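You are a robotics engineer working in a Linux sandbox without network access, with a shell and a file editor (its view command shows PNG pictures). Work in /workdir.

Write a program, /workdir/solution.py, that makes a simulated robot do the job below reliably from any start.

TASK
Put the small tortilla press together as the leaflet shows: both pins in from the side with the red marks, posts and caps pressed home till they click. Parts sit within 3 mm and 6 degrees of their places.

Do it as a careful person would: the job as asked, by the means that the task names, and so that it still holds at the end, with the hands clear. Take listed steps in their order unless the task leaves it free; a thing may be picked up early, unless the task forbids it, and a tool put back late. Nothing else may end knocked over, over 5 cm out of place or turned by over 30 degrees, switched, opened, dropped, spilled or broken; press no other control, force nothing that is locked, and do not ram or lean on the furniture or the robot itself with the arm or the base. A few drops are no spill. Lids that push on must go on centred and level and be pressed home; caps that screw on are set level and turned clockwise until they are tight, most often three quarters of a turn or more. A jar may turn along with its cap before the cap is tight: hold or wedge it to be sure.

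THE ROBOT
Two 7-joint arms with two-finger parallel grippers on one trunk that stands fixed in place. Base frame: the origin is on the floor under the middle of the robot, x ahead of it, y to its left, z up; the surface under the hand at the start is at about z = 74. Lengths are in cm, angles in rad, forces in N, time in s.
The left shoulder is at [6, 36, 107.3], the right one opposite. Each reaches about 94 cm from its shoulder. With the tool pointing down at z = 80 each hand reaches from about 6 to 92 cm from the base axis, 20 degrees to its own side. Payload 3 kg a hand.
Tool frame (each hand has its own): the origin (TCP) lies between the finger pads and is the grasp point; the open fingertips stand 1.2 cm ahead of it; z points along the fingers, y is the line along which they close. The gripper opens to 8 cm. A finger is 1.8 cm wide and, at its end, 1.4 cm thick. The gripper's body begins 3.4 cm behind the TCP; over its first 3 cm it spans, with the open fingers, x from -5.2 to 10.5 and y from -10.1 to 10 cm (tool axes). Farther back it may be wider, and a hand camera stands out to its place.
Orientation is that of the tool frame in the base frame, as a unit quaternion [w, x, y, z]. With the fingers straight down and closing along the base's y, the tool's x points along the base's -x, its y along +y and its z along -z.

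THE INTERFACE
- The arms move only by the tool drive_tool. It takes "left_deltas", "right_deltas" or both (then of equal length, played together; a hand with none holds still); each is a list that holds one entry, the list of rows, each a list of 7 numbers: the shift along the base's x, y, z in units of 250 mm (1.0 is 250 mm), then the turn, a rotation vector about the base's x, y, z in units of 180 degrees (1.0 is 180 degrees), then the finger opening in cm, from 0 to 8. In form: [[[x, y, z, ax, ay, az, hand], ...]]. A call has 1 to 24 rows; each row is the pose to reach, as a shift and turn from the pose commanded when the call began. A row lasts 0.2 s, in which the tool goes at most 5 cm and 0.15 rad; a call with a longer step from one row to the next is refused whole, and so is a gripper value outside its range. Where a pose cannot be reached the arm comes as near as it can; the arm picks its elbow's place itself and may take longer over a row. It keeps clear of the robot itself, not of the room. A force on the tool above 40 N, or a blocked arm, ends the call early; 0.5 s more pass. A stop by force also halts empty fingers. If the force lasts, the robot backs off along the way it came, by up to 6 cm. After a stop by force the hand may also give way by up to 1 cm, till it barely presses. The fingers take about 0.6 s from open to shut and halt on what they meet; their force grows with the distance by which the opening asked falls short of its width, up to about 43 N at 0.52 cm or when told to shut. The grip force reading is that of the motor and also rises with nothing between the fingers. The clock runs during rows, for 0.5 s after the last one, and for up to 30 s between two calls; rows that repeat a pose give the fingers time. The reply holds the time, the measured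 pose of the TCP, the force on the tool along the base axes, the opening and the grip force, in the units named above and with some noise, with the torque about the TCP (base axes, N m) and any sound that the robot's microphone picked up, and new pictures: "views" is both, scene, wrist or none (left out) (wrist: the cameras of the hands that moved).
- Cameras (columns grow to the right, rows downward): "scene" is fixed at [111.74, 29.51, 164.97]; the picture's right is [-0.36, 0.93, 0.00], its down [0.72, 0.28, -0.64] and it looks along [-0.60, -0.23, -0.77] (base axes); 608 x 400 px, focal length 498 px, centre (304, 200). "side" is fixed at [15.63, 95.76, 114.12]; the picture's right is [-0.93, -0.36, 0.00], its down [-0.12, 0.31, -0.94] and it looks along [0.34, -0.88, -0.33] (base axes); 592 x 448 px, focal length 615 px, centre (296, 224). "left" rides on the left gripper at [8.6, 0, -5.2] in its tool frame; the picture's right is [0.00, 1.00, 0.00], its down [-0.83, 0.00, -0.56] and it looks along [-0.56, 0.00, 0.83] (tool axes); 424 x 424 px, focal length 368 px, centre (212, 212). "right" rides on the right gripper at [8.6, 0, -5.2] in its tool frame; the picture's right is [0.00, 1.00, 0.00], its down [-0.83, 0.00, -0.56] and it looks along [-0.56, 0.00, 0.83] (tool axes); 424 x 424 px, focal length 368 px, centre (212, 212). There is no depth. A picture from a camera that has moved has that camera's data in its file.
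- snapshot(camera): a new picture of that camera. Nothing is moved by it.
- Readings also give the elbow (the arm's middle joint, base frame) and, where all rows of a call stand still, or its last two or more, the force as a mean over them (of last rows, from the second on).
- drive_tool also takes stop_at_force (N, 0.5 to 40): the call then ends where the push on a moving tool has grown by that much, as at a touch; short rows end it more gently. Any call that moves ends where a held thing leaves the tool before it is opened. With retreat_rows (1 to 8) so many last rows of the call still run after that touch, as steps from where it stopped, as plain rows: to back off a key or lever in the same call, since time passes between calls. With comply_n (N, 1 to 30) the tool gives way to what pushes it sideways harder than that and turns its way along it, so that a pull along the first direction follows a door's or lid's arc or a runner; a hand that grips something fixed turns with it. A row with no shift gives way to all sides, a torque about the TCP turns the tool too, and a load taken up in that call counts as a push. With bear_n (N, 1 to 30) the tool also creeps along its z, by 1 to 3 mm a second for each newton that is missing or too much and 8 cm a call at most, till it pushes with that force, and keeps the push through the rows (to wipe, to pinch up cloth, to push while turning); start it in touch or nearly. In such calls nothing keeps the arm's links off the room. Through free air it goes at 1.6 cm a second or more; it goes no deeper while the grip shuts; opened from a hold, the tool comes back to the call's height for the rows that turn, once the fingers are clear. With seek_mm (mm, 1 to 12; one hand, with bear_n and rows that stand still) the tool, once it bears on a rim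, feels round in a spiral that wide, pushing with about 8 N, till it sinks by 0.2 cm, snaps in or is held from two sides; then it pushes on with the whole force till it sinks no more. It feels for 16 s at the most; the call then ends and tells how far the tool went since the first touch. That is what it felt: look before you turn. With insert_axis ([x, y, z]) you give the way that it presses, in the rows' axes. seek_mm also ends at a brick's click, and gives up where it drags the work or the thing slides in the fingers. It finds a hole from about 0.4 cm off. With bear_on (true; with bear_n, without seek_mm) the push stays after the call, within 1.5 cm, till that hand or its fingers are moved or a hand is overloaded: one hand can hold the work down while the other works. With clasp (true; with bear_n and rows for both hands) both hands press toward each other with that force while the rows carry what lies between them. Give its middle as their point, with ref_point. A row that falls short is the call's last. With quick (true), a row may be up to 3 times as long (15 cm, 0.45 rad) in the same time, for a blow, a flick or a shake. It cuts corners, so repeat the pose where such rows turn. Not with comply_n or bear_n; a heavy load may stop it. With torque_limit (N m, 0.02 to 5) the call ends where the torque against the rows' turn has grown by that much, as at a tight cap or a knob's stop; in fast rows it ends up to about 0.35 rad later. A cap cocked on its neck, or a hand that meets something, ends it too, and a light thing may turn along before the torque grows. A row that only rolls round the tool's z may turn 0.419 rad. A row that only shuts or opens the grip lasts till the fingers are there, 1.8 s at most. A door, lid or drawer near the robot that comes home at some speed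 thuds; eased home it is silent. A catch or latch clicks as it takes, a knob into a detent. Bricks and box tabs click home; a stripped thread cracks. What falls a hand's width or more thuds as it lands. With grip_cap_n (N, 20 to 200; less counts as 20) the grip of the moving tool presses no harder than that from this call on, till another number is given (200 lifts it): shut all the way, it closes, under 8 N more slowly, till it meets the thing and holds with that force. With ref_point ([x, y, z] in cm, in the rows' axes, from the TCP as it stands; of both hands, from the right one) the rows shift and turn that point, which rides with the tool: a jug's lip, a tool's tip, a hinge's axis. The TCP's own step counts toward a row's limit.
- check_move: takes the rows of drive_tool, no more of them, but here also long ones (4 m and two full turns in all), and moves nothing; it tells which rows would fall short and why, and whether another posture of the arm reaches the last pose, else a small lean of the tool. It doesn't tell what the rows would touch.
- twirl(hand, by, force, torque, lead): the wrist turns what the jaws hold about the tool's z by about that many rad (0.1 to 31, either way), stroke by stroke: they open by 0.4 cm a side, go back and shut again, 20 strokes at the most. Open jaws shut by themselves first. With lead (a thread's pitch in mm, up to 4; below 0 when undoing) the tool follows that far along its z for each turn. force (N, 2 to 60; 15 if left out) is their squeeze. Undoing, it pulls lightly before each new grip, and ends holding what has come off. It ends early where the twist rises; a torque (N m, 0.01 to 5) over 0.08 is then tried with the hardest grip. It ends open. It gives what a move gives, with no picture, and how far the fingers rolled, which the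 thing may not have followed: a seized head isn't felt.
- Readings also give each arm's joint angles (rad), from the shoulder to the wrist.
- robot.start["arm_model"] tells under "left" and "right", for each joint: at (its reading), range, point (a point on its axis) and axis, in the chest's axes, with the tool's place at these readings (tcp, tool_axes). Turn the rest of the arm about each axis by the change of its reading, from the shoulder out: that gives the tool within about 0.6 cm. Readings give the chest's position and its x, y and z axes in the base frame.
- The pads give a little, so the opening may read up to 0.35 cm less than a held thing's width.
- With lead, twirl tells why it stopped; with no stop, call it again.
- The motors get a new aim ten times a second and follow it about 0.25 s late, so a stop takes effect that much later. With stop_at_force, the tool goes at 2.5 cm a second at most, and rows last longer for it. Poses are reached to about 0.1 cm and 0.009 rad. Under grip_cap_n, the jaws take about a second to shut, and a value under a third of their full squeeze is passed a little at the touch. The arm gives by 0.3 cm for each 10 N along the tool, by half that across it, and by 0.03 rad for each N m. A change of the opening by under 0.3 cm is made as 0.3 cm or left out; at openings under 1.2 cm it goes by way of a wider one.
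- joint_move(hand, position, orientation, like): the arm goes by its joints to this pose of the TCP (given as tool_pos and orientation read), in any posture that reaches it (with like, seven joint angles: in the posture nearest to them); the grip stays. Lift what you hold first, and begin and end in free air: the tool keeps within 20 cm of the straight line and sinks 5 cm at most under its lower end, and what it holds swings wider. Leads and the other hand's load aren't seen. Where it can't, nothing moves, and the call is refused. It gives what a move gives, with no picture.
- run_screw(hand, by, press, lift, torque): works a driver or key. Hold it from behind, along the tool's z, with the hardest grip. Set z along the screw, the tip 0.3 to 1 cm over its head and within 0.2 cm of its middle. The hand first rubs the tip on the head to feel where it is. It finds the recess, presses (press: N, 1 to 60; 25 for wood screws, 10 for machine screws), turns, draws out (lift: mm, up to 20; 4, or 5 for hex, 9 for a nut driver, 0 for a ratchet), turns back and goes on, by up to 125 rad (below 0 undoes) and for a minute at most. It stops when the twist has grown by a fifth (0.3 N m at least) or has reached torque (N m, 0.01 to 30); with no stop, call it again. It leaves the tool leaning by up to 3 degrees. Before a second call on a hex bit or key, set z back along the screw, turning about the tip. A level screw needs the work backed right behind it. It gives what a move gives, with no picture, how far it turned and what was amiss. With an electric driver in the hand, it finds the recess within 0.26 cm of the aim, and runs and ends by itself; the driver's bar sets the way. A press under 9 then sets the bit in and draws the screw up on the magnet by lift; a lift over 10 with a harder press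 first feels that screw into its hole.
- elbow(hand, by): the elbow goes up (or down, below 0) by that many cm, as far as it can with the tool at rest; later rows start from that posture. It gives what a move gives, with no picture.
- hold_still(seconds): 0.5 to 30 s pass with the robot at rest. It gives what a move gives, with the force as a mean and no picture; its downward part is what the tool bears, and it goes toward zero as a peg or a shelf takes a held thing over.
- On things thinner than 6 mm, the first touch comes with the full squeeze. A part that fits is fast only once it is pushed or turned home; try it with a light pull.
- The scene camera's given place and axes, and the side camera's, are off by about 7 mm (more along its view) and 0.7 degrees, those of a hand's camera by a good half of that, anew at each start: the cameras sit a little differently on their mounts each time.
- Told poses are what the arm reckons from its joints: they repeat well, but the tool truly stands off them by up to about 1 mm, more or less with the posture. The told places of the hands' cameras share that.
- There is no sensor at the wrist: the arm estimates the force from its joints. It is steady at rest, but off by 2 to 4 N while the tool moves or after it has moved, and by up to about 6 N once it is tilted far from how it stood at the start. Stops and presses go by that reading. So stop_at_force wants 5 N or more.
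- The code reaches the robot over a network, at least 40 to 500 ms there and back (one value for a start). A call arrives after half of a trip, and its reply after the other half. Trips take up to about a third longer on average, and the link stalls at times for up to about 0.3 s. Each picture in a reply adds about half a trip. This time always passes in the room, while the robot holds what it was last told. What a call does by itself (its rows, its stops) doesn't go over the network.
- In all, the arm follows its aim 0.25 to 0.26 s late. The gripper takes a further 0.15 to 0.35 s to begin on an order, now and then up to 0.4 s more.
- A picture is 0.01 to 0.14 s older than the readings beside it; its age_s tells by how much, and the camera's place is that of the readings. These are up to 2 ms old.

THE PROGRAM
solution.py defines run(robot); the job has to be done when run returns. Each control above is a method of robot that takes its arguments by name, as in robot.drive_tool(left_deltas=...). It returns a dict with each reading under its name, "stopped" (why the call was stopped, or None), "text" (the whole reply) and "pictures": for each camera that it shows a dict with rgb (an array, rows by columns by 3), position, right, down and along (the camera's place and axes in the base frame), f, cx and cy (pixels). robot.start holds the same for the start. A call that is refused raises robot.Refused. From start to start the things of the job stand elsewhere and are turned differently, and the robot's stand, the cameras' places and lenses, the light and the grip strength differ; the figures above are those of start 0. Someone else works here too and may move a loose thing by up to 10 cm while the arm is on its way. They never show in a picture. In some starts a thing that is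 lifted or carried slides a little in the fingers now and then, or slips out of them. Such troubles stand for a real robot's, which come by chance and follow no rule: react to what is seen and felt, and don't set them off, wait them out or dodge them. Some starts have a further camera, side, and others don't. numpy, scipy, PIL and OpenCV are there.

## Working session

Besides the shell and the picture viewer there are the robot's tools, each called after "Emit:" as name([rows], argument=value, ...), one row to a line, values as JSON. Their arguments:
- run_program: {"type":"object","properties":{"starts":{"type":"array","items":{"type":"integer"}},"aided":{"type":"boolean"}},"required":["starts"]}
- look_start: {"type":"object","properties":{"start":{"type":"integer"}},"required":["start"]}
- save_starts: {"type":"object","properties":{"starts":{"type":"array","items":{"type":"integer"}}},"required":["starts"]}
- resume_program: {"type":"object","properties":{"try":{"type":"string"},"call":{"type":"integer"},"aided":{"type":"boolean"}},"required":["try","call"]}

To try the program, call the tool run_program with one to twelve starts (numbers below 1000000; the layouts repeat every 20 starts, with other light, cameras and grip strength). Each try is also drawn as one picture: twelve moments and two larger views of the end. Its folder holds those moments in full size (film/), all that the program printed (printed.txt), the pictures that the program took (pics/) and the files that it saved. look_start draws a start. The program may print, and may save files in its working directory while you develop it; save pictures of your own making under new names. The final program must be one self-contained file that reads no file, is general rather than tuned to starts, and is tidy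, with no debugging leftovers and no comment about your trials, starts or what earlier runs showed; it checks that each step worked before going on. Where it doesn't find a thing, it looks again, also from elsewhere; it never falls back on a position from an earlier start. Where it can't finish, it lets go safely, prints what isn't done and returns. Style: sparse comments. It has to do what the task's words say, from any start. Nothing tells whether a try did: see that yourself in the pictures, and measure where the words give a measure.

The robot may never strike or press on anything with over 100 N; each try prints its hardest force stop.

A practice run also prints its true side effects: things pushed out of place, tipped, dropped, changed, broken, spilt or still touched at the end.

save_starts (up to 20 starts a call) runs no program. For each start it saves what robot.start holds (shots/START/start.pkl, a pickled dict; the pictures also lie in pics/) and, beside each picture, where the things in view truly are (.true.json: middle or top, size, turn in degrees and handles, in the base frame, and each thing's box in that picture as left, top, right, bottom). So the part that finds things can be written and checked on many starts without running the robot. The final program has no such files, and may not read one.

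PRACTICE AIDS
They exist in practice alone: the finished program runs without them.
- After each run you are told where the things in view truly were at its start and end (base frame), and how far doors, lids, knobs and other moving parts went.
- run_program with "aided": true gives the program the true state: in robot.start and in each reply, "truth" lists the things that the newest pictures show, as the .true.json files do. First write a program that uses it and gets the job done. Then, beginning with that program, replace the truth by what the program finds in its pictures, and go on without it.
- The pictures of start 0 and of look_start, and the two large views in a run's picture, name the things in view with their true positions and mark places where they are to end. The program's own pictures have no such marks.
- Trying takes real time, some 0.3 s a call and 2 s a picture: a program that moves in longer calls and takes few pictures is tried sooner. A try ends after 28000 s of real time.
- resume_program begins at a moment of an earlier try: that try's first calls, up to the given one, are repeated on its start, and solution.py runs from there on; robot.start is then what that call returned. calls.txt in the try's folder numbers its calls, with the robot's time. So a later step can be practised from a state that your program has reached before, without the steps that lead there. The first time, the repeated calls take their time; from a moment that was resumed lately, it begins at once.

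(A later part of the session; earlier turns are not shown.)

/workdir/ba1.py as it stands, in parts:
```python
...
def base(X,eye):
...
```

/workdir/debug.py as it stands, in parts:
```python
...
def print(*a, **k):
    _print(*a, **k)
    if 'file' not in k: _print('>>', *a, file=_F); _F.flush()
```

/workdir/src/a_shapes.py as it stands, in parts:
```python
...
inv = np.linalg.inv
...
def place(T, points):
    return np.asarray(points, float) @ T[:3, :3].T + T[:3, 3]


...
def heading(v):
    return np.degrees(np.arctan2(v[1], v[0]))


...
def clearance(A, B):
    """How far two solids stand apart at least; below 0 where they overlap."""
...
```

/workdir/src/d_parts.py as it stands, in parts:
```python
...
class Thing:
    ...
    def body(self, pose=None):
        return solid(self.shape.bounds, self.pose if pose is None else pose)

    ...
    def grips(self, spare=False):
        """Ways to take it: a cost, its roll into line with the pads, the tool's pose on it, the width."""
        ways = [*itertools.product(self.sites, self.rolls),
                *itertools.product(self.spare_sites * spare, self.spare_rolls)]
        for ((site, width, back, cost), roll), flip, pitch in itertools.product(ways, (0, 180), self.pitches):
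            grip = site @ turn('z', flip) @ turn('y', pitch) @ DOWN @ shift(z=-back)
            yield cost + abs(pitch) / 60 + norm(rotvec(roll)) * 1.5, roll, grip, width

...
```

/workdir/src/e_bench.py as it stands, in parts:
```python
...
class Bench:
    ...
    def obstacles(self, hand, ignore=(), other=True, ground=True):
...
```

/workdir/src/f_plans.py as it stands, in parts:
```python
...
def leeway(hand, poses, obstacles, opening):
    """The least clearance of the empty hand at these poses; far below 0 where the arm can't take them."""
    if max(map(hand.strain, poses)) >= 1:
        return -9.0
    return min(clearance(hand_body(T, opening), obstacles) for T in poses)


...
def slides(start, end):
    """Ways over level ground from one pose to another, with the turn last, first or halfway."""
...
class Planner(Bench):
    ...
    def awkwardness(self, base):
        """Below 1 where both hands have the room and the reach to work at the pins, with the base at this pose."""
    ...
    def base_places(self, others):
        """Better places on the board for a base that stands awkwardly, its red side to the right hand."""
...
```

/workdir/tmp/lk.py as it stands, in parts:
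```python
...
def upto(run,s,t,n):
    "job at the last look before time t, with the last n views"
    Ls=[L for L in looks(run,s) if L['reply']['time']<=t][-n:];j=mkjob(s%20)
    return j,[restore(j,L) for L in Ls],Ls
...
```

```bash
cd /workdir && cat > tmp/t24.py <<'E'
from lk import *
j,V,Ls=upto(55,61,1018,1)
for h in j.hands: j.log.append({**j.log[-1],h.side+'_tool_pos':h.rest[:3,3],h.side+'_orientation':[0,0,1,0]})
cap=j.caps[1];print(cap.known,cap.centre,place(inv(j.base.pose),cap.centre));j.wedged=cap
now=j.base.pose;print('awk',j.awkwardness(now))
others=j.obstacles(j.left,[j.base,*j.base.mounted],other=False,ground=False)
on_top=j.obstacles(j.left,[j.base,*j.posts],other=False)
P=j.base_places(others);print(len(P))
for T in P[:8]:
    print((T-now)[:2,3],heading(T[:3,0]),j.awkwardness(T),[round(min(clearance(j.base.body(B),others) for B in way[1:]),2) for way in slides(now,T)])
for c,roll,grip,w in j.base.grips():
    print(c,grip[:3,3],[round(leeway(h,[now@grip],on_top,w+1.1),2) for h in j.hands],[round(leeway(h,[now@grip],others,w+1.1),2) for h in j.hands])
E
cd tmp; python3 t24.py
```

```text
True [34.03 19.9  76.18] [ -6.73 -10.68   0.98]
awk 1.253588391533391
25
[ -1.48 -12.32] -88.61536475065172 0.36841306446239397 [np.float64(1.7), np.float64(0.46), np.float64(1.7)]
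[ -0.53 -10.29] -88.61536475065172 0.5972635626712576 [np.float64(1.56), np.float64(0.46), np.float64(1.56)]
[  0.47 -10.27] -81.218335032414 0.4699129319425793 [np.float64(1.89), np.float64(1.89), np.float64(1.89)]
[ -0.48 -12.29] -88.61536475065172 0.4112092104361069 [np.float64(1.87), np.float64(0.46), np.float64(1.87)]
[ -2.48 -12.34] -88.61536475065172 0.386833242391768 [np.float64(1.54), np.float64(0.46), np.float64(1.54)]
[ -0.53 -10.29] -81.218335032414 0.48747448093403256 [np.float64(1.56), np.float64(1.56), np.float64(1.56)]
[  0.47 -10.27] -88.61536475065172 0.6253141548176042 [np.float64(1.89), np.float64(0.46), np.float64(1.89)]
[ -1.53 -10.32] -88.61536475065172 0.6156837406006312 [np.float64(1.35), np.float64(0.46), np.float64(1.35)]
0.0 [-4.   9.   3.2] [np.float64(-2.33), np.float64(-2.33)] [np.float64(7.68), np.float64(7.68)]
0.0 [-4.   9.   3.2] [np.float64(-2.33), np.float64(-2.33)] [np.float64(5.68), np.float64(5.68)]
0.0 [4.  9.  3.2] [np.float64(-2.33), np.float64(-2.33)] [np.float64(7.93), np.float64(7.93)]
0.0 [4.  9.  3.2] [np.float64(-2.33), np.float64(-2.33)] [np.float64(4.72), np.float64(4.72)]
1.0 [-2.12 -9.8   7.  ] [np.float64(-0.08), -9.0] [np.float64(4.2), -9.0]
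1.0 [-2.12 -9.8   7.  ] [-9.0, np.float64(-0.08)] [-9.0, np.float64(4.2)]
1.0 [ 2.12 -9.8   7.  ] [np.float64(-0.0), -9.0] [np.float64(7.18), -9.0]
1.0 [ 2.12 -9.8   7.  ] [-9.0, np.float64(-0.0)] [-9.0, np.float64(7.18)]
```

```bash
cd /workdir && ls && wc -l src/*.py && cat build.sh && cat tmp/t24.py
```

```text
__pycache__
ba1.py
ba2.py
ba3.py
ba4.py
build.sh
debug.py
dev_exp.py
devlib.py
drops.py
exp1.py
exp10.py
exp2.py
exp3.py
exp4.py
exp5.py
exp6.py
exp7.py
exp8.py
exp9.py
explib.py
geo.py
lg.sh
lg2.sh
mk.sh
old
pics
resume.py
runs
sheet.py
shots
show.py
solution.py
src
start0
tmp
  296 src/a_shapes.py
  287 src/b_vision.py
  151 src/c_motion.py
  247 src/d_parts.py
  357 src/e_bench.py
  165 src/f_plans.py
  476 src/g_job.py
 1979 total
#!/bin/bash
# build.sh [final]
if [ "$1" = final ]; then cat src/*.py | grep -v '#D$' > solution.py; else cat src/*.py debug.py > solution.py; fi
python3 -m py_compile solution.py && wc -l solution.py
from lk import *
j,V,Ls=upto(55,61,1018,1)
for h in j.hands: j.log.append({**j.log[-1],h.side+'_tool_pos':h.rest[:3,3],h.side+'_orientation':[0,0,1,0]})
cap=j.caps[1];print(cap.known,cap.centre,place(inv(j.base.pose),cap.centre));j.wedged=cap
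now=j.base.pose;print('awk',j.awkwardness(now))
others=j.obstacles(j.left,[j.base,*j.base.mounted],other=False,ground=False)
on_top=j.obstacles(j.left,[j.base,*j.posts],other=False)
P=j.base_places(others);print(len(P))
for T in P[:8]:
    print((T-now)[:2,3],heading(T[:3,0]),j.awkwardness(T),[round(min(clearance(j.base.body(B),others) for B in way[1:]),2) for way in slides(now,T)])
for c,roll,grip,w in j.base.grips():
    print(c,grip[:3,3],[round(leeway(h,[now@grip],on_top,w+1.1),2) for h in j.hands],[round(leeway(h,[now@grip],others,w+1.1),2) for h in j.hands])
```

```bash
cd /workdir && cat src/g_job.py
```

```text
# ---------------------------------------------------------------- the job

X = np.array([1.0, 0.0, 0.0])
# Where to feel for an opening: a point, and three rings round it.
RINGS = [(0, 0)] + [(r * np.cos(a), r * np.sin(a)) for r, start in ((1, 90), (1.73, 0), (2.1, 90))
                    for a in np.radians(start + np.array([0, 180, 120, 300, 60, 240]))]
PLAY, SNUG = spread(0.5, 0.5, 0.15, 1, 1, 3), spread(0.1, 0.1, 0.05, 0.3, 0.3, 0.3)
MOST_FAILURES = 9


class Job(Planner):
    def steer(self, hand, T, point=(0, 0, 0)):
        """A short move that brings this point of the tool exactly to its place; turns come in coarse steps."""
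        if angle(hand.pose, T) > 0.6:
            hand.move(T, step=0.5, stop_at_force=14)
        hand.feel(place(T, point) - place(hand.pose, point), 0.4, 14)
        self.check_hold(hand)

    def steer_part(self, hand, part, goal):
        self.steer(hand, self.base.pose @ goal @ inv(part.local), place(part.local, part.key))

    def offset(self, part, goal):
        """How far the part's key point is from its goal, in the base's axes."""
        return place(inv(self.base.pose) @ part.pose, part.key) - place(goal, part.key)

    def in_line(self, part, reach):
        """Whether a pin or a cap lies on its axis, at most this far from home."""
        off = self.offset(part, part.seat)
        return abs(off[0]) < reach and norm(off[1:]) < 0.8

    def take(self, part, views, pickup):
        """Shuts the hand on the part; tells whether the part was still there."""
        _, hand, roll, grip, width, gape = pickup
        note('take', part, None, hand.side, pickup.cost, tilt(part.pose @ roll @ grip), width, gape)  #D
        if hand.wound:
            self.park(hand)
        hand.grip(width + gape)
        self.go(hand, part.pose @ roll @ grip @ shift(z=-APPROACH))
        if not self.refit(part, views + [self.look(hand)]):
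            return False
        T = part.pose @ roll @ grip
        self.steer(hand, T @ shift(z=1.0 - APPROACH))
        if part.by_touch(grip):
            self.feel_for_cap(hand, part, T)
            T = part.pose @ roll @ grip
            hand.slide(T[:3, 2] * (T[2, 3] - hand.pose[2, 3]) / T[2, 2])
        elif hand.feel(T[:3, 3] - hand.pose[:3, 3], 0.25) and gap(hand.pose, T) > 0.35:
            raise Trouble(f'the fingers met something on their way to the {part.name}')
        hand.grip(0)
        note('gripped', part, None, hand.opening, width)  #D
        if not -0.4 < hand.opening - width < 0.3:
            raise Trouble(f'the fingers missed the {part.name}')
        if self.base not in (part, part.carrier):
            slip = inv(hand.pose) @ T
            settled = shift(slip[0, 3], 0, slip[2, 3]) @ turn('y', np.degrees(rotvec(slip)[1]))
            part.put(hand.pose @ settled @ inv(grip), hand)
            part.taken_from = part.pose
        return True

    def feel_for_cap(self, hand, cap, T):
        """The fingertips find the walls of the cap's cradle, or else the board: that gives the cap's height."""
        for _ in range(2):
            touched = hand.feel(T[:3, 3] - hand.pose[:3, 3] + 1.4 * T[:3, 2], 0.1, 5)
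            height = lowest(solid(finger_boxes(hand.opening), hand.pose))
            below = cap.pose[2, 3] - height
            note('cap touch', cap, None, touched, height - self.level, below)  #D
            if touched and below > -0.25:
                cap.put(moved(cap.pose, [*cap.pose[:2, 3], height + (0.2 if below < 0.55 else 0.88)]))
                return
        raise Trouble(f'the fingers did not get beside the {cap.name}')

    def let_go(self, hand, carrier=None, gape=1.0):
        part = self.held(hand)
        if part:
            part.put(part.pose, carrier)
        hand.grip(min(8.0, hand.opening + gape))
        hand.slide(-APPROACH * hand.pose[:3, 2])

    def set_down(self, hand):
        part = self.held(hand)
        with contextlib.suppress(Trouble):
            self.park(hand.other)
        release, rest = self.choose_spot(hand, part)
        note('set down', part, rest, release, tilt(release @ inv(part.local)))  #D
        self.go(hand, shift(z=3) @ release @ inv(part.local))
        hand.feel(-3 * UP, 0.2)
        self.let_go(hand)
        part.put(rest)

    def fetch(self, part):
        """Gets the part into a hand, if need be by laying it down anew; returns the hand and its best delivery."""
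        pickup = None
        for _ in range(7):
            if part.carrier in self.hands:
                deliveries = self.deliveries(part.carrier, part, inv(part.local), part.carrier.opening)
                if deliveries:
                    return part.carrier, deliveries[0]
                self.set_down(part.carrier)
                pickup = None
            if not part.known:
                self.search(part)
            pickup = self.choose_pickup(part, self.hands) or pickup
            hand = pickup.hand if pickup else self.nearest_hand(part.centre)
            views = self.examine(hand, part)
            if views:
                choices = itertools.product((False, True), (hand, hand.other))
                pickup = next(filter(None, (self.choose_pickup(part, [h], spare=s) for s, h in choices)), None)
                if not pickup:
                    self.make_room(part)
                elif pickup.hand is hand and self.take(part, views, pickup):
                    self.lift(hand)
        raise Trouble(f'the {part.name} could not be picked up')

    def lift(self, hand):
        """Takes the part up; a pin that sticks in its hole is drawn out instead."""
        part = self.held(hand)
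        if isinstance(part, Pin) and self.in_line(part, part.length):
            hand.slide((part.length + 0.6 - self.offset(part, part.seat)[0]) * self.base.pose[:3, 0], 0.4)
        else:
            hand.slide(3 * UP, 0.75)
        self.check_hold(hand)

    def make_room(self, part):
        """Lays a loose part that is in the fingers' way elsewhere."""
        for other in self.neighbours(part):
            pickup = self.choose_pickup(other, self.hands, spare=True)
            views = pickup and self.examine(pickup.hand, other)
            if pickup:
                pickup = views and self.choose_pickup(other, [pickup.hand], spare=True)
                if pickup and self.take(other, views, pickup):
                    self.lift(pickup.hand)
                    self.set_down(pickup.hand)
                return
        self.wedged = part
        raise Trouble(f'there is no way to take the {part.name}')

    def measure_held(self, hand, part, own, views):
        """Fits the part in the hand against the base, in the hand's own view and in those of the other hand."""
        base, steady = self.base.pose, spread(0.02, 0.02, 0.01, 0.01, 0.01, 0.05)
        frames = [fit(self.base.firm, base, [own], steady, FINE, self.base)[0]] + [base] * len(views)
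        tool, found = inv(base) @ hand.pose, []
        slips = itertools.product((0, -0.6, 0.6), (*np.arange(0, part.sag + 0.1, 0.6), -0.6), (0, -8, 8))
        for (x, sag, pitch), reaches in itertools.product(slips, (FINE, WIDE[1:])):
            first = shift(z=-sag) @ tool @ shift(x) @ turn('y', pitch) @ part.local
            pose, score = fit(part.shape, first, [own, *views], part.wobble, reaches, part, frames, tool)
            change = gap(pose, tool @ part.local) + angle(pose, tool @ part.local) / 8
            found.append((0.05 * min(change, 1.2) - score, score, pose))
        _, score, pose = cheapest(found)[0]
        note('held', part, base @ pose, score, len(found), inv(tool) @ pose @ inv(part.local))  #D
        if score < 0.25:
            raise Trouble(f'the {part.name} is not seen in the hand')
        part.put(base @ pose, hand)

    def bring(self, part):
        """Holds the part before its place and measures how it stands there; returns the hand and the goal."""
        hand, (_, first, hover) = self.fetch(part)
        self.park(hand.other)
        self.go(hand, self.base.pose @ hover @ inv(part.local))
        own = self.look(hand)
        views = self.study(hand.other, [part, self.base], place(part.pose, part.key), 19)
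        self.park(hand.other)
        self.check_hold(hand)
        self.see_base(views)
        if isinstance(part, Pin):
            self.check_laid(part.through, views, 0.2 if part.failures else 0.35)
        self.measure_held(hand, part, own, views)
        part.brought = len(self.log)
        for _, goal, _ in self.deliveries(hand, part, inv(part.local), hand.opening):
            if gap(goal, first) < 3.5 and angle(goal, first) < 60:
                note('goal', part, None, goal)  #D
                return hand, goal
        raise Trouble(f'the {part.name} cannot be brought to its place as it is held')

    def enter(self, hand, part, before, way, depth, probes):
        """Feels for an opening from beside the pose before it, till the part goes in this deep."""
        axes = self.base.pose[:3, :3]
        for probe in probes:
            self.steer_part(hand, part, shift(*probe) @ before)
            hand.feel((depth + 0.3) * axes @ way, 0.1, 5, 2 if isinstance(part, Pin) else 1)
            reached = self.offset(part, before) @ way
            note('probe', part, None, *probe, reached, *hand.read('ft_force'))  #D
            if reached > depth:
                part.put(shift(*-axes @ probe) @ part.pose, hand)
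                return
            if reached < -0.4:
                break
            hand.slide(-reached * axes @ way)
        hand.slide(-1.5 * axes @ way)
        raise Trouble(f'the {part.name} does not find its way in')

    def clicked(self, part):
        lines = [line for reply in self.log[part.brought:] for line in reply['text'].splitlines()]
        return any(line.startswith('heard') and ('snap' in line or 'click' in line) for line in lines)

    def press(self, part, pushes, step):
        """Each hand pushes its way in small steps till the part clicks, and eases off; tells whether it clicked."""
        force = 0
        for _ in range(int(3.2 / step)):
            if self.clicked(part) or force > 32:
                break
            rows = {}
            for hand, way in pushes:
                poses = hand.line(step * way, 0.07)
                rows.update(hand.rows(poses + poses[-1:] * 2, hand.pose))
            self.log.append(self.robot.drive_tool(**rows))
            force = max(-hand.read('ft_force') @ way for hand, way in pushes)
            if self.log[-1]['stopped']:
                break
        note('press', part, None, self.clicked(part), force, _)  #D
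        for hand, way in pushes:
            hand.slide(-0.02 * max(force, 0) * way)
        return self.clicked(part)

    def seat_post(self, post):
        hand, goal = self.bring(post)
        before = shift(z=SOCKET_TOP - SOCKET_FLOOR + 0.3) @ goal
        self.enter(hand, post, before, -UP, 0.9, [(0.1 * x, 0.1 * y, 0) for x, y in RINGS])
        hand.feel(-(self.offset(post, goal)[2] + 0.1) * UP, force=8)
        note('post down', post, None, *self.offset(post, goal))  #D
        down = self.offset(post, goal)[2] < 0.6 or self.clicked(post)
        if not (down and self.press(post, [(hand, -UP)], 0.2)):
            hand.feel(3 * UP, 0.3, 10)
            raise Trouble(f'the {post.name} did not click home')
        self.let_go(hand, self.base, 0.8)
        post.put(self.base.pose @ goal, self.base)

    def place_base(self):
        """Slides and turns the base where it stands awkwardly and a better place can be had."""
        for _ in range(3):
            drag = self.choose_drag(sorted(self.hands, key=lambda h: h.strain(shift(*self.base.centre) @ DOWN)))
            if not drag:
                return
            hand = drag[0].hand
            self.empty_hands()
            views = self.examine(hand, self.base)
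            drag = views and self.choose_drag([hand])
            if drag and self.take(self.base, views, drag[0]):
                grip, way = inv(self.base.pose) @ hand.pose, drag[1]
                hand.move(*(B @ grip for B in way[1:]), step=1.0)
                now = hand.pose @ inv(grip)
                self.base.put(shift(*now[:2, 3], way[0][2, 3]) @ turn('z', heading(now[:3, 0])))
                self.let_go(hand)
                self.examine(hand, self.base)

    def lay(self, part):
        hand, goal = self.bring(part)
        # A part that lands on a rim may tip in the fingers unfelt, so each such miss shifts the first probe.
        first = (0, 0.12, -0.12)[part.misses % 3]
        probes = [(first + x, 0, 0) for x in (0, 0.12, -0.12, 0.24, -0.24, 0.36, -0.36)]
        self.enter(hand, part, shift(z=part.rise - 0.3) @ goal, -UP, 1.0, probes)
        hand.feel(-(self.offset(part, goal)[2] + 0.5) * UP)
        note('laid', part, None, *self.offset(part, goal))  #D
        if self.offset(part, goal)[2] > 0.5:
            part.misses += 1
            hand.slide(3 * UP, 0.5)
            raise Trouble(f'the {part.name} did not go down into its place')
        self.let_go(hand, self.base)
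        part.put(self.base.pose @ part.seat, self.base)
        views = self.study(hand, [part, self.base], place(part.pose, part.key), 22)
        self.see_base(views)
        self.check_laid(part, views, 0.2)

    def check_laid(self, part, views, tolerance):
        """The lid or the lever has to lie with its hole in line; else it counts as loose again."""
        if not self.refit(part, views, PLAY):
            part.lose()
            raise Trouble(f'the {part.name} is not on the press')
        off = self.offset(part, part.seat)
        note('checked', part, None, *off, angle(part.local, part.seat))  #D
        if abs(off[1]) > tolerance or abs(off[2]) > tolerance + 0.1 or angle(part.local, part.seat) > 3:
            part.put(part.pose)
            raise Trouble(f'the hole of the {part.name} is out of line')

    def on_axis(self, hand, part, reach):
        """Whether a loose pin or cap is seen to sit on its axis already, at most this far out."""
        if not part.known:
            self.search(part)
        if part.carrier or not self.in_line(part, reach):
            return False
        self.park(hand.other)
        views = self.study(hand, [part, self.base], part.pose[:3, 3], 20)
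        self.see_base(views)
        places = [self.base.pose @ part.seat @ shift(-out) for out in np.arange(0, reach, 0.3)]
        score, pose = best(self.judge(part, T, views, FINE, SNUG) for T in places)
        note('on axis', part, pose, score)  #D
        if score > 0.5 * part.sure:
            part.put(pose)
        else:
            self.search(part)
        return self.in_line(part, reach)

    def insert_pin(self, pin):
        if not self.on_axis(self.right, pin, pin.length - 2) or pin.afresh:
            self.thread(pin)
        if not self.push_home(pin):
            self.leave_pin(pin, 0)
        self.right.slide(1.5 * self.base.pose[:3, 0])

    def leave_pin(self, pin, out):
        pin.put(self.base.pose @ pin.seat @ shift(-out))
        self.right.slide(2 * self.base.pose[:3, 0])
        raise Trouble(f'the {pin.name} is not felt to be home')

    def thread(self, pin):
        hand, goal = self.bring(pin)
        inward, before = -self.base.pose[:3, 0], moved(goal, place(pin.seat, [0.45 - pin.length, 0, 0]))
        self.enter(hand, pin, before, -X, 0.95, [(0, 0.17 * y, 0.17 * z) for y, z in RINGS])
        for _ in range(3):
            if self.offset(pin, goal)[0] > 0.25 and not hand.empty:
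                hand.feel(self.offset(pin, goal)[0] * inward, 0.15, 7)
        note('pin in', pin, None, *self.offset(pin, goal))  #D
        if self.offset(pin, goal)[0] > 0.5 and not hand.empty:
            hand.slide((self.offset(pin, before)[0] - 1) * inward, 0.4)
            raise Trouble(f'the {pin.name} is blocked')
        self.let_go(hand)

    def push_home(self, pin, beside=()):
        """Shut fingers push the pin's head up to the wood and stay there, leaning clear of these poses of the
        other hand. Tells whether they met the head just where it belongs."""
        hand, base = self.right, self.base.pose
        out = shift(*(max(0, self.offset(pin, pin.seat)[0]) + 2) * base[:3, 0])
        for lean in (0, 12, 22, 30, 38):
            home = base @ pusher(1, pin.face + 1.6, pin.axis, lean)
            clear = all(clearance(hand_body(home, 0.1), solid(PADDED_HAND, T)) > 0.3 for T in beside)
            both = (self.reach_together([T, shift(*-0.6 * base[:3, 0]) @ home]) for T in beside or [self.left.pose])
            if clear and self.travel(hand, out @ home, 0.0) and all(both):
                break
        else:
            raise Trouble(f'the right hand has no clear way to the head of the {pin.name}')
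        for _ in range(3):
            touched = hand.feel(home[:3, 3] - hand.pose[:3, 3] - 0.65 * base[:3, 0], 0.1, 5)
            short = (hand.pose - home)[:3, 3] @ base[:3, 0]
            if short < 0.3:
                break
        note('home', pin, None, touched, short, lean)  #D
        if short > 0.4:
            self.leave_pin(pin, short)
        pin.put(base @ pin.seat, self.base)
        return touched and short > -0.4

    def put_cap(self, cap):
        """The cap is set on the pin's tip; then the two hands press cap and head toward each other."""
        if self.on_axis(self.left, cap, 1.3):
            self.park(self.left)
            self.push_home(cap.pin, [self.base.pose @ pusher(-1, cap.seat[0, 3] - 0.6, cap.axis)])
        else:
            self.slip_on(cap)
        base, out = self.base.pose, self.offset(cap, cap.seat)[0]
        inward = base[:3, 0]
        self.go(self.left, base @ pusher(-1, cap.seat[0, 3] + out - 1.6, cap.axis), 0.0)
        self.left.feel(1.6 * inward, 0.1, 5)
        clicked = self.press(cap, [(self.left, inward), (self.right, -inward)], 0.12)
        cap.put(base @ cap.seat, self.base if clicked else None)
        self.left.slide(-1.5 * inward)
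        self.right.slide(0.5 * inward)
        self.right.feel(-1.3 * inward, 0.1, 5)
        note('head', cap, None, (inv(base) @ self.right.pose)[:3, 3])  #D
        self.right.slide(1.5 * inward)
        if not clicked:
            raise Trouble(f'the {cap.name} did not click home')

    def slip_on(self, cap):
        hand, goal = self.bring(cap)
        base = self.base.pose
        inward, before = base[:3, 0], moved(goal, place(cap.seat, [-1.4, 0, 0]))
        self.push_home(cap.pin, [base @ goal @ inv(cap.local), base @ pusher(-1, cap.seat[0, 3] - 0.6, cap.axis)])
        backing = self.right.pose
        for y, z in 0.15 * np.array(RINGS):
            self.steer_part(hand, cap, shift(0, y, z) @ before)
            for _ in range(2):
                hand.feel((1.45 - self.offset(cap, before)[0]) * inward, 0.07, 5, 2)
                on = self.offset(cap, before)[0] - (self.right.pose - backing)[:3, 3] @ inward - 0.4
                note('cap on', cap, None, y, z, on)  #D
                if not 0 < on < 0.5:
                    break
            if on > 0.5:
                self.let_go(hand, None, 0.6)
                return
            hand.slide(-(self.offset(cap, before)[0] + 0.1) * inward)
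            if gap(self.right.pose, backing) > 0.2:
                self.steer(self.right, backing)
        self.right.slide(1.5 * inward)
        raise Trouble(f'the {cap.name} does not go onto its pin')

    def straighten(self, part):
        """Pinned, the lid and the lever still have play: one that lies to a side is moved to the middle."""
        hand = self.nearest_hand(part.centre)
        self.park(hand.other)
        for _ in range(3):
            views = self.study(hand, [part, self.base], part.centre, 26)
            self.see_base(views)
            if not self.refit(part, views, PLAY):
                continue
            aside, pickup = place(part.local, part.middle)[0], next(self.pickups(part, part.pose, [hand]), None)
            note('aside', part, None, aside)  #D
            if abs(aside) < 0.15:
                return
            straight = shift(0, *part.local[1:3, 3]) @ turn('z', -heading(part.local[:3, 0])) @ moved(part.local, 0)
            change = self.base.pose @ straight @ inv(part.pose)
            if pickup and self.take(part, views, pickup):
                self.steer(hand, change @ hand.pose)
                self.let_go(hand)
                part.put(self.base.pose @ part.seat, self.base)
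        raise Trouble(f'the {part.name} is not seen to lie straight')

    def mount(self, part):
        if not self.surveyed:
            self.survey()
        if not self.base.known:
            self.search(self.base)
        if self.wedged or part not in (*self.posts, self.lever):
            self.place_base()
        self.wedged = None
        {Post: self.seat_post, Pin: self.insert_pin, Cap: self.put_cap}.get(type(part), self.lay)(part)

    def empty_hands(self, keep=None):
        for hand in self.hands:
            if self.held(hand) not in (None, keep):
                self.set_down(hand)

    def back_off(self):
        """Empty hands go to their rests; a load stays low over the table."""
        for hand in self.hands:
            if not self.held(hand):
                if hand.asked == 0 and not hand.empty:
                    hand.grip(min(8.0, hand.opening + 1))
                if not self.travel(hand, raised(hand.pose, self.level + 14)):
                    hand.feel(3 * UP, 0.4, 10)
        for hand in sorted(self.hands, key=lambda h: gap(h.pose, h.rest)):
            if not self.held(hand):
                self.park(hand)

    def attempt(self, *actions):
        """Runs the actions till one goes wrong; tells whether none did."""
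        try:
            for action in actions:
                action()
        except (Trouble, self.robot.Refused) as trouble:
            print(f'Trouble: {trouble}.')
            return False
        return True

    @property
    def missing(self):
        return [part for part in self.parts if part.carrier is not self.base]

    def assemble(self):
        """Mounts the parts in the leaflet's order; returns what is left undone."""
        while self.missing and all(part.failures < MOST_FAILURES for part in self.parts):
            part = self.missing[0]
            self.whim = 0.3 * part.failures
            if not self.attempt(lambda: self.empty_hands(None if part.afresh else part), lambda: self.mount(part)):
                part.failures += 1
                self.attempt(self.back_off)
        undone = [f'mounting the {part.name}' for part in self.missing]
        for part in () if undone else (self.lid, self.lever):
            if not self.attempt(lambda: self.straighten(part)):
                undone.append(f'straightening the {part.name}')
                self.attempt(self.back_off)
        return undone

    def clear_away(self):
        """Lays down what the hands hold and takes them to their rests; tells whether that worked."""
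        steps = (self.back_off, self.empty_hands, self.back_off)
        return any(all([self.attempt(step) for step in steps]) for _ in range(3))


def run(robot):
    job = Job(robot)
    DEBUG(job)  #D
    undone = job.assemble()
    if not job.clear_away():
        undone.append('taking the hands clear')
    print(f'Not done: {", ".join(undone)}.' if undone else 'The press is together.')
```

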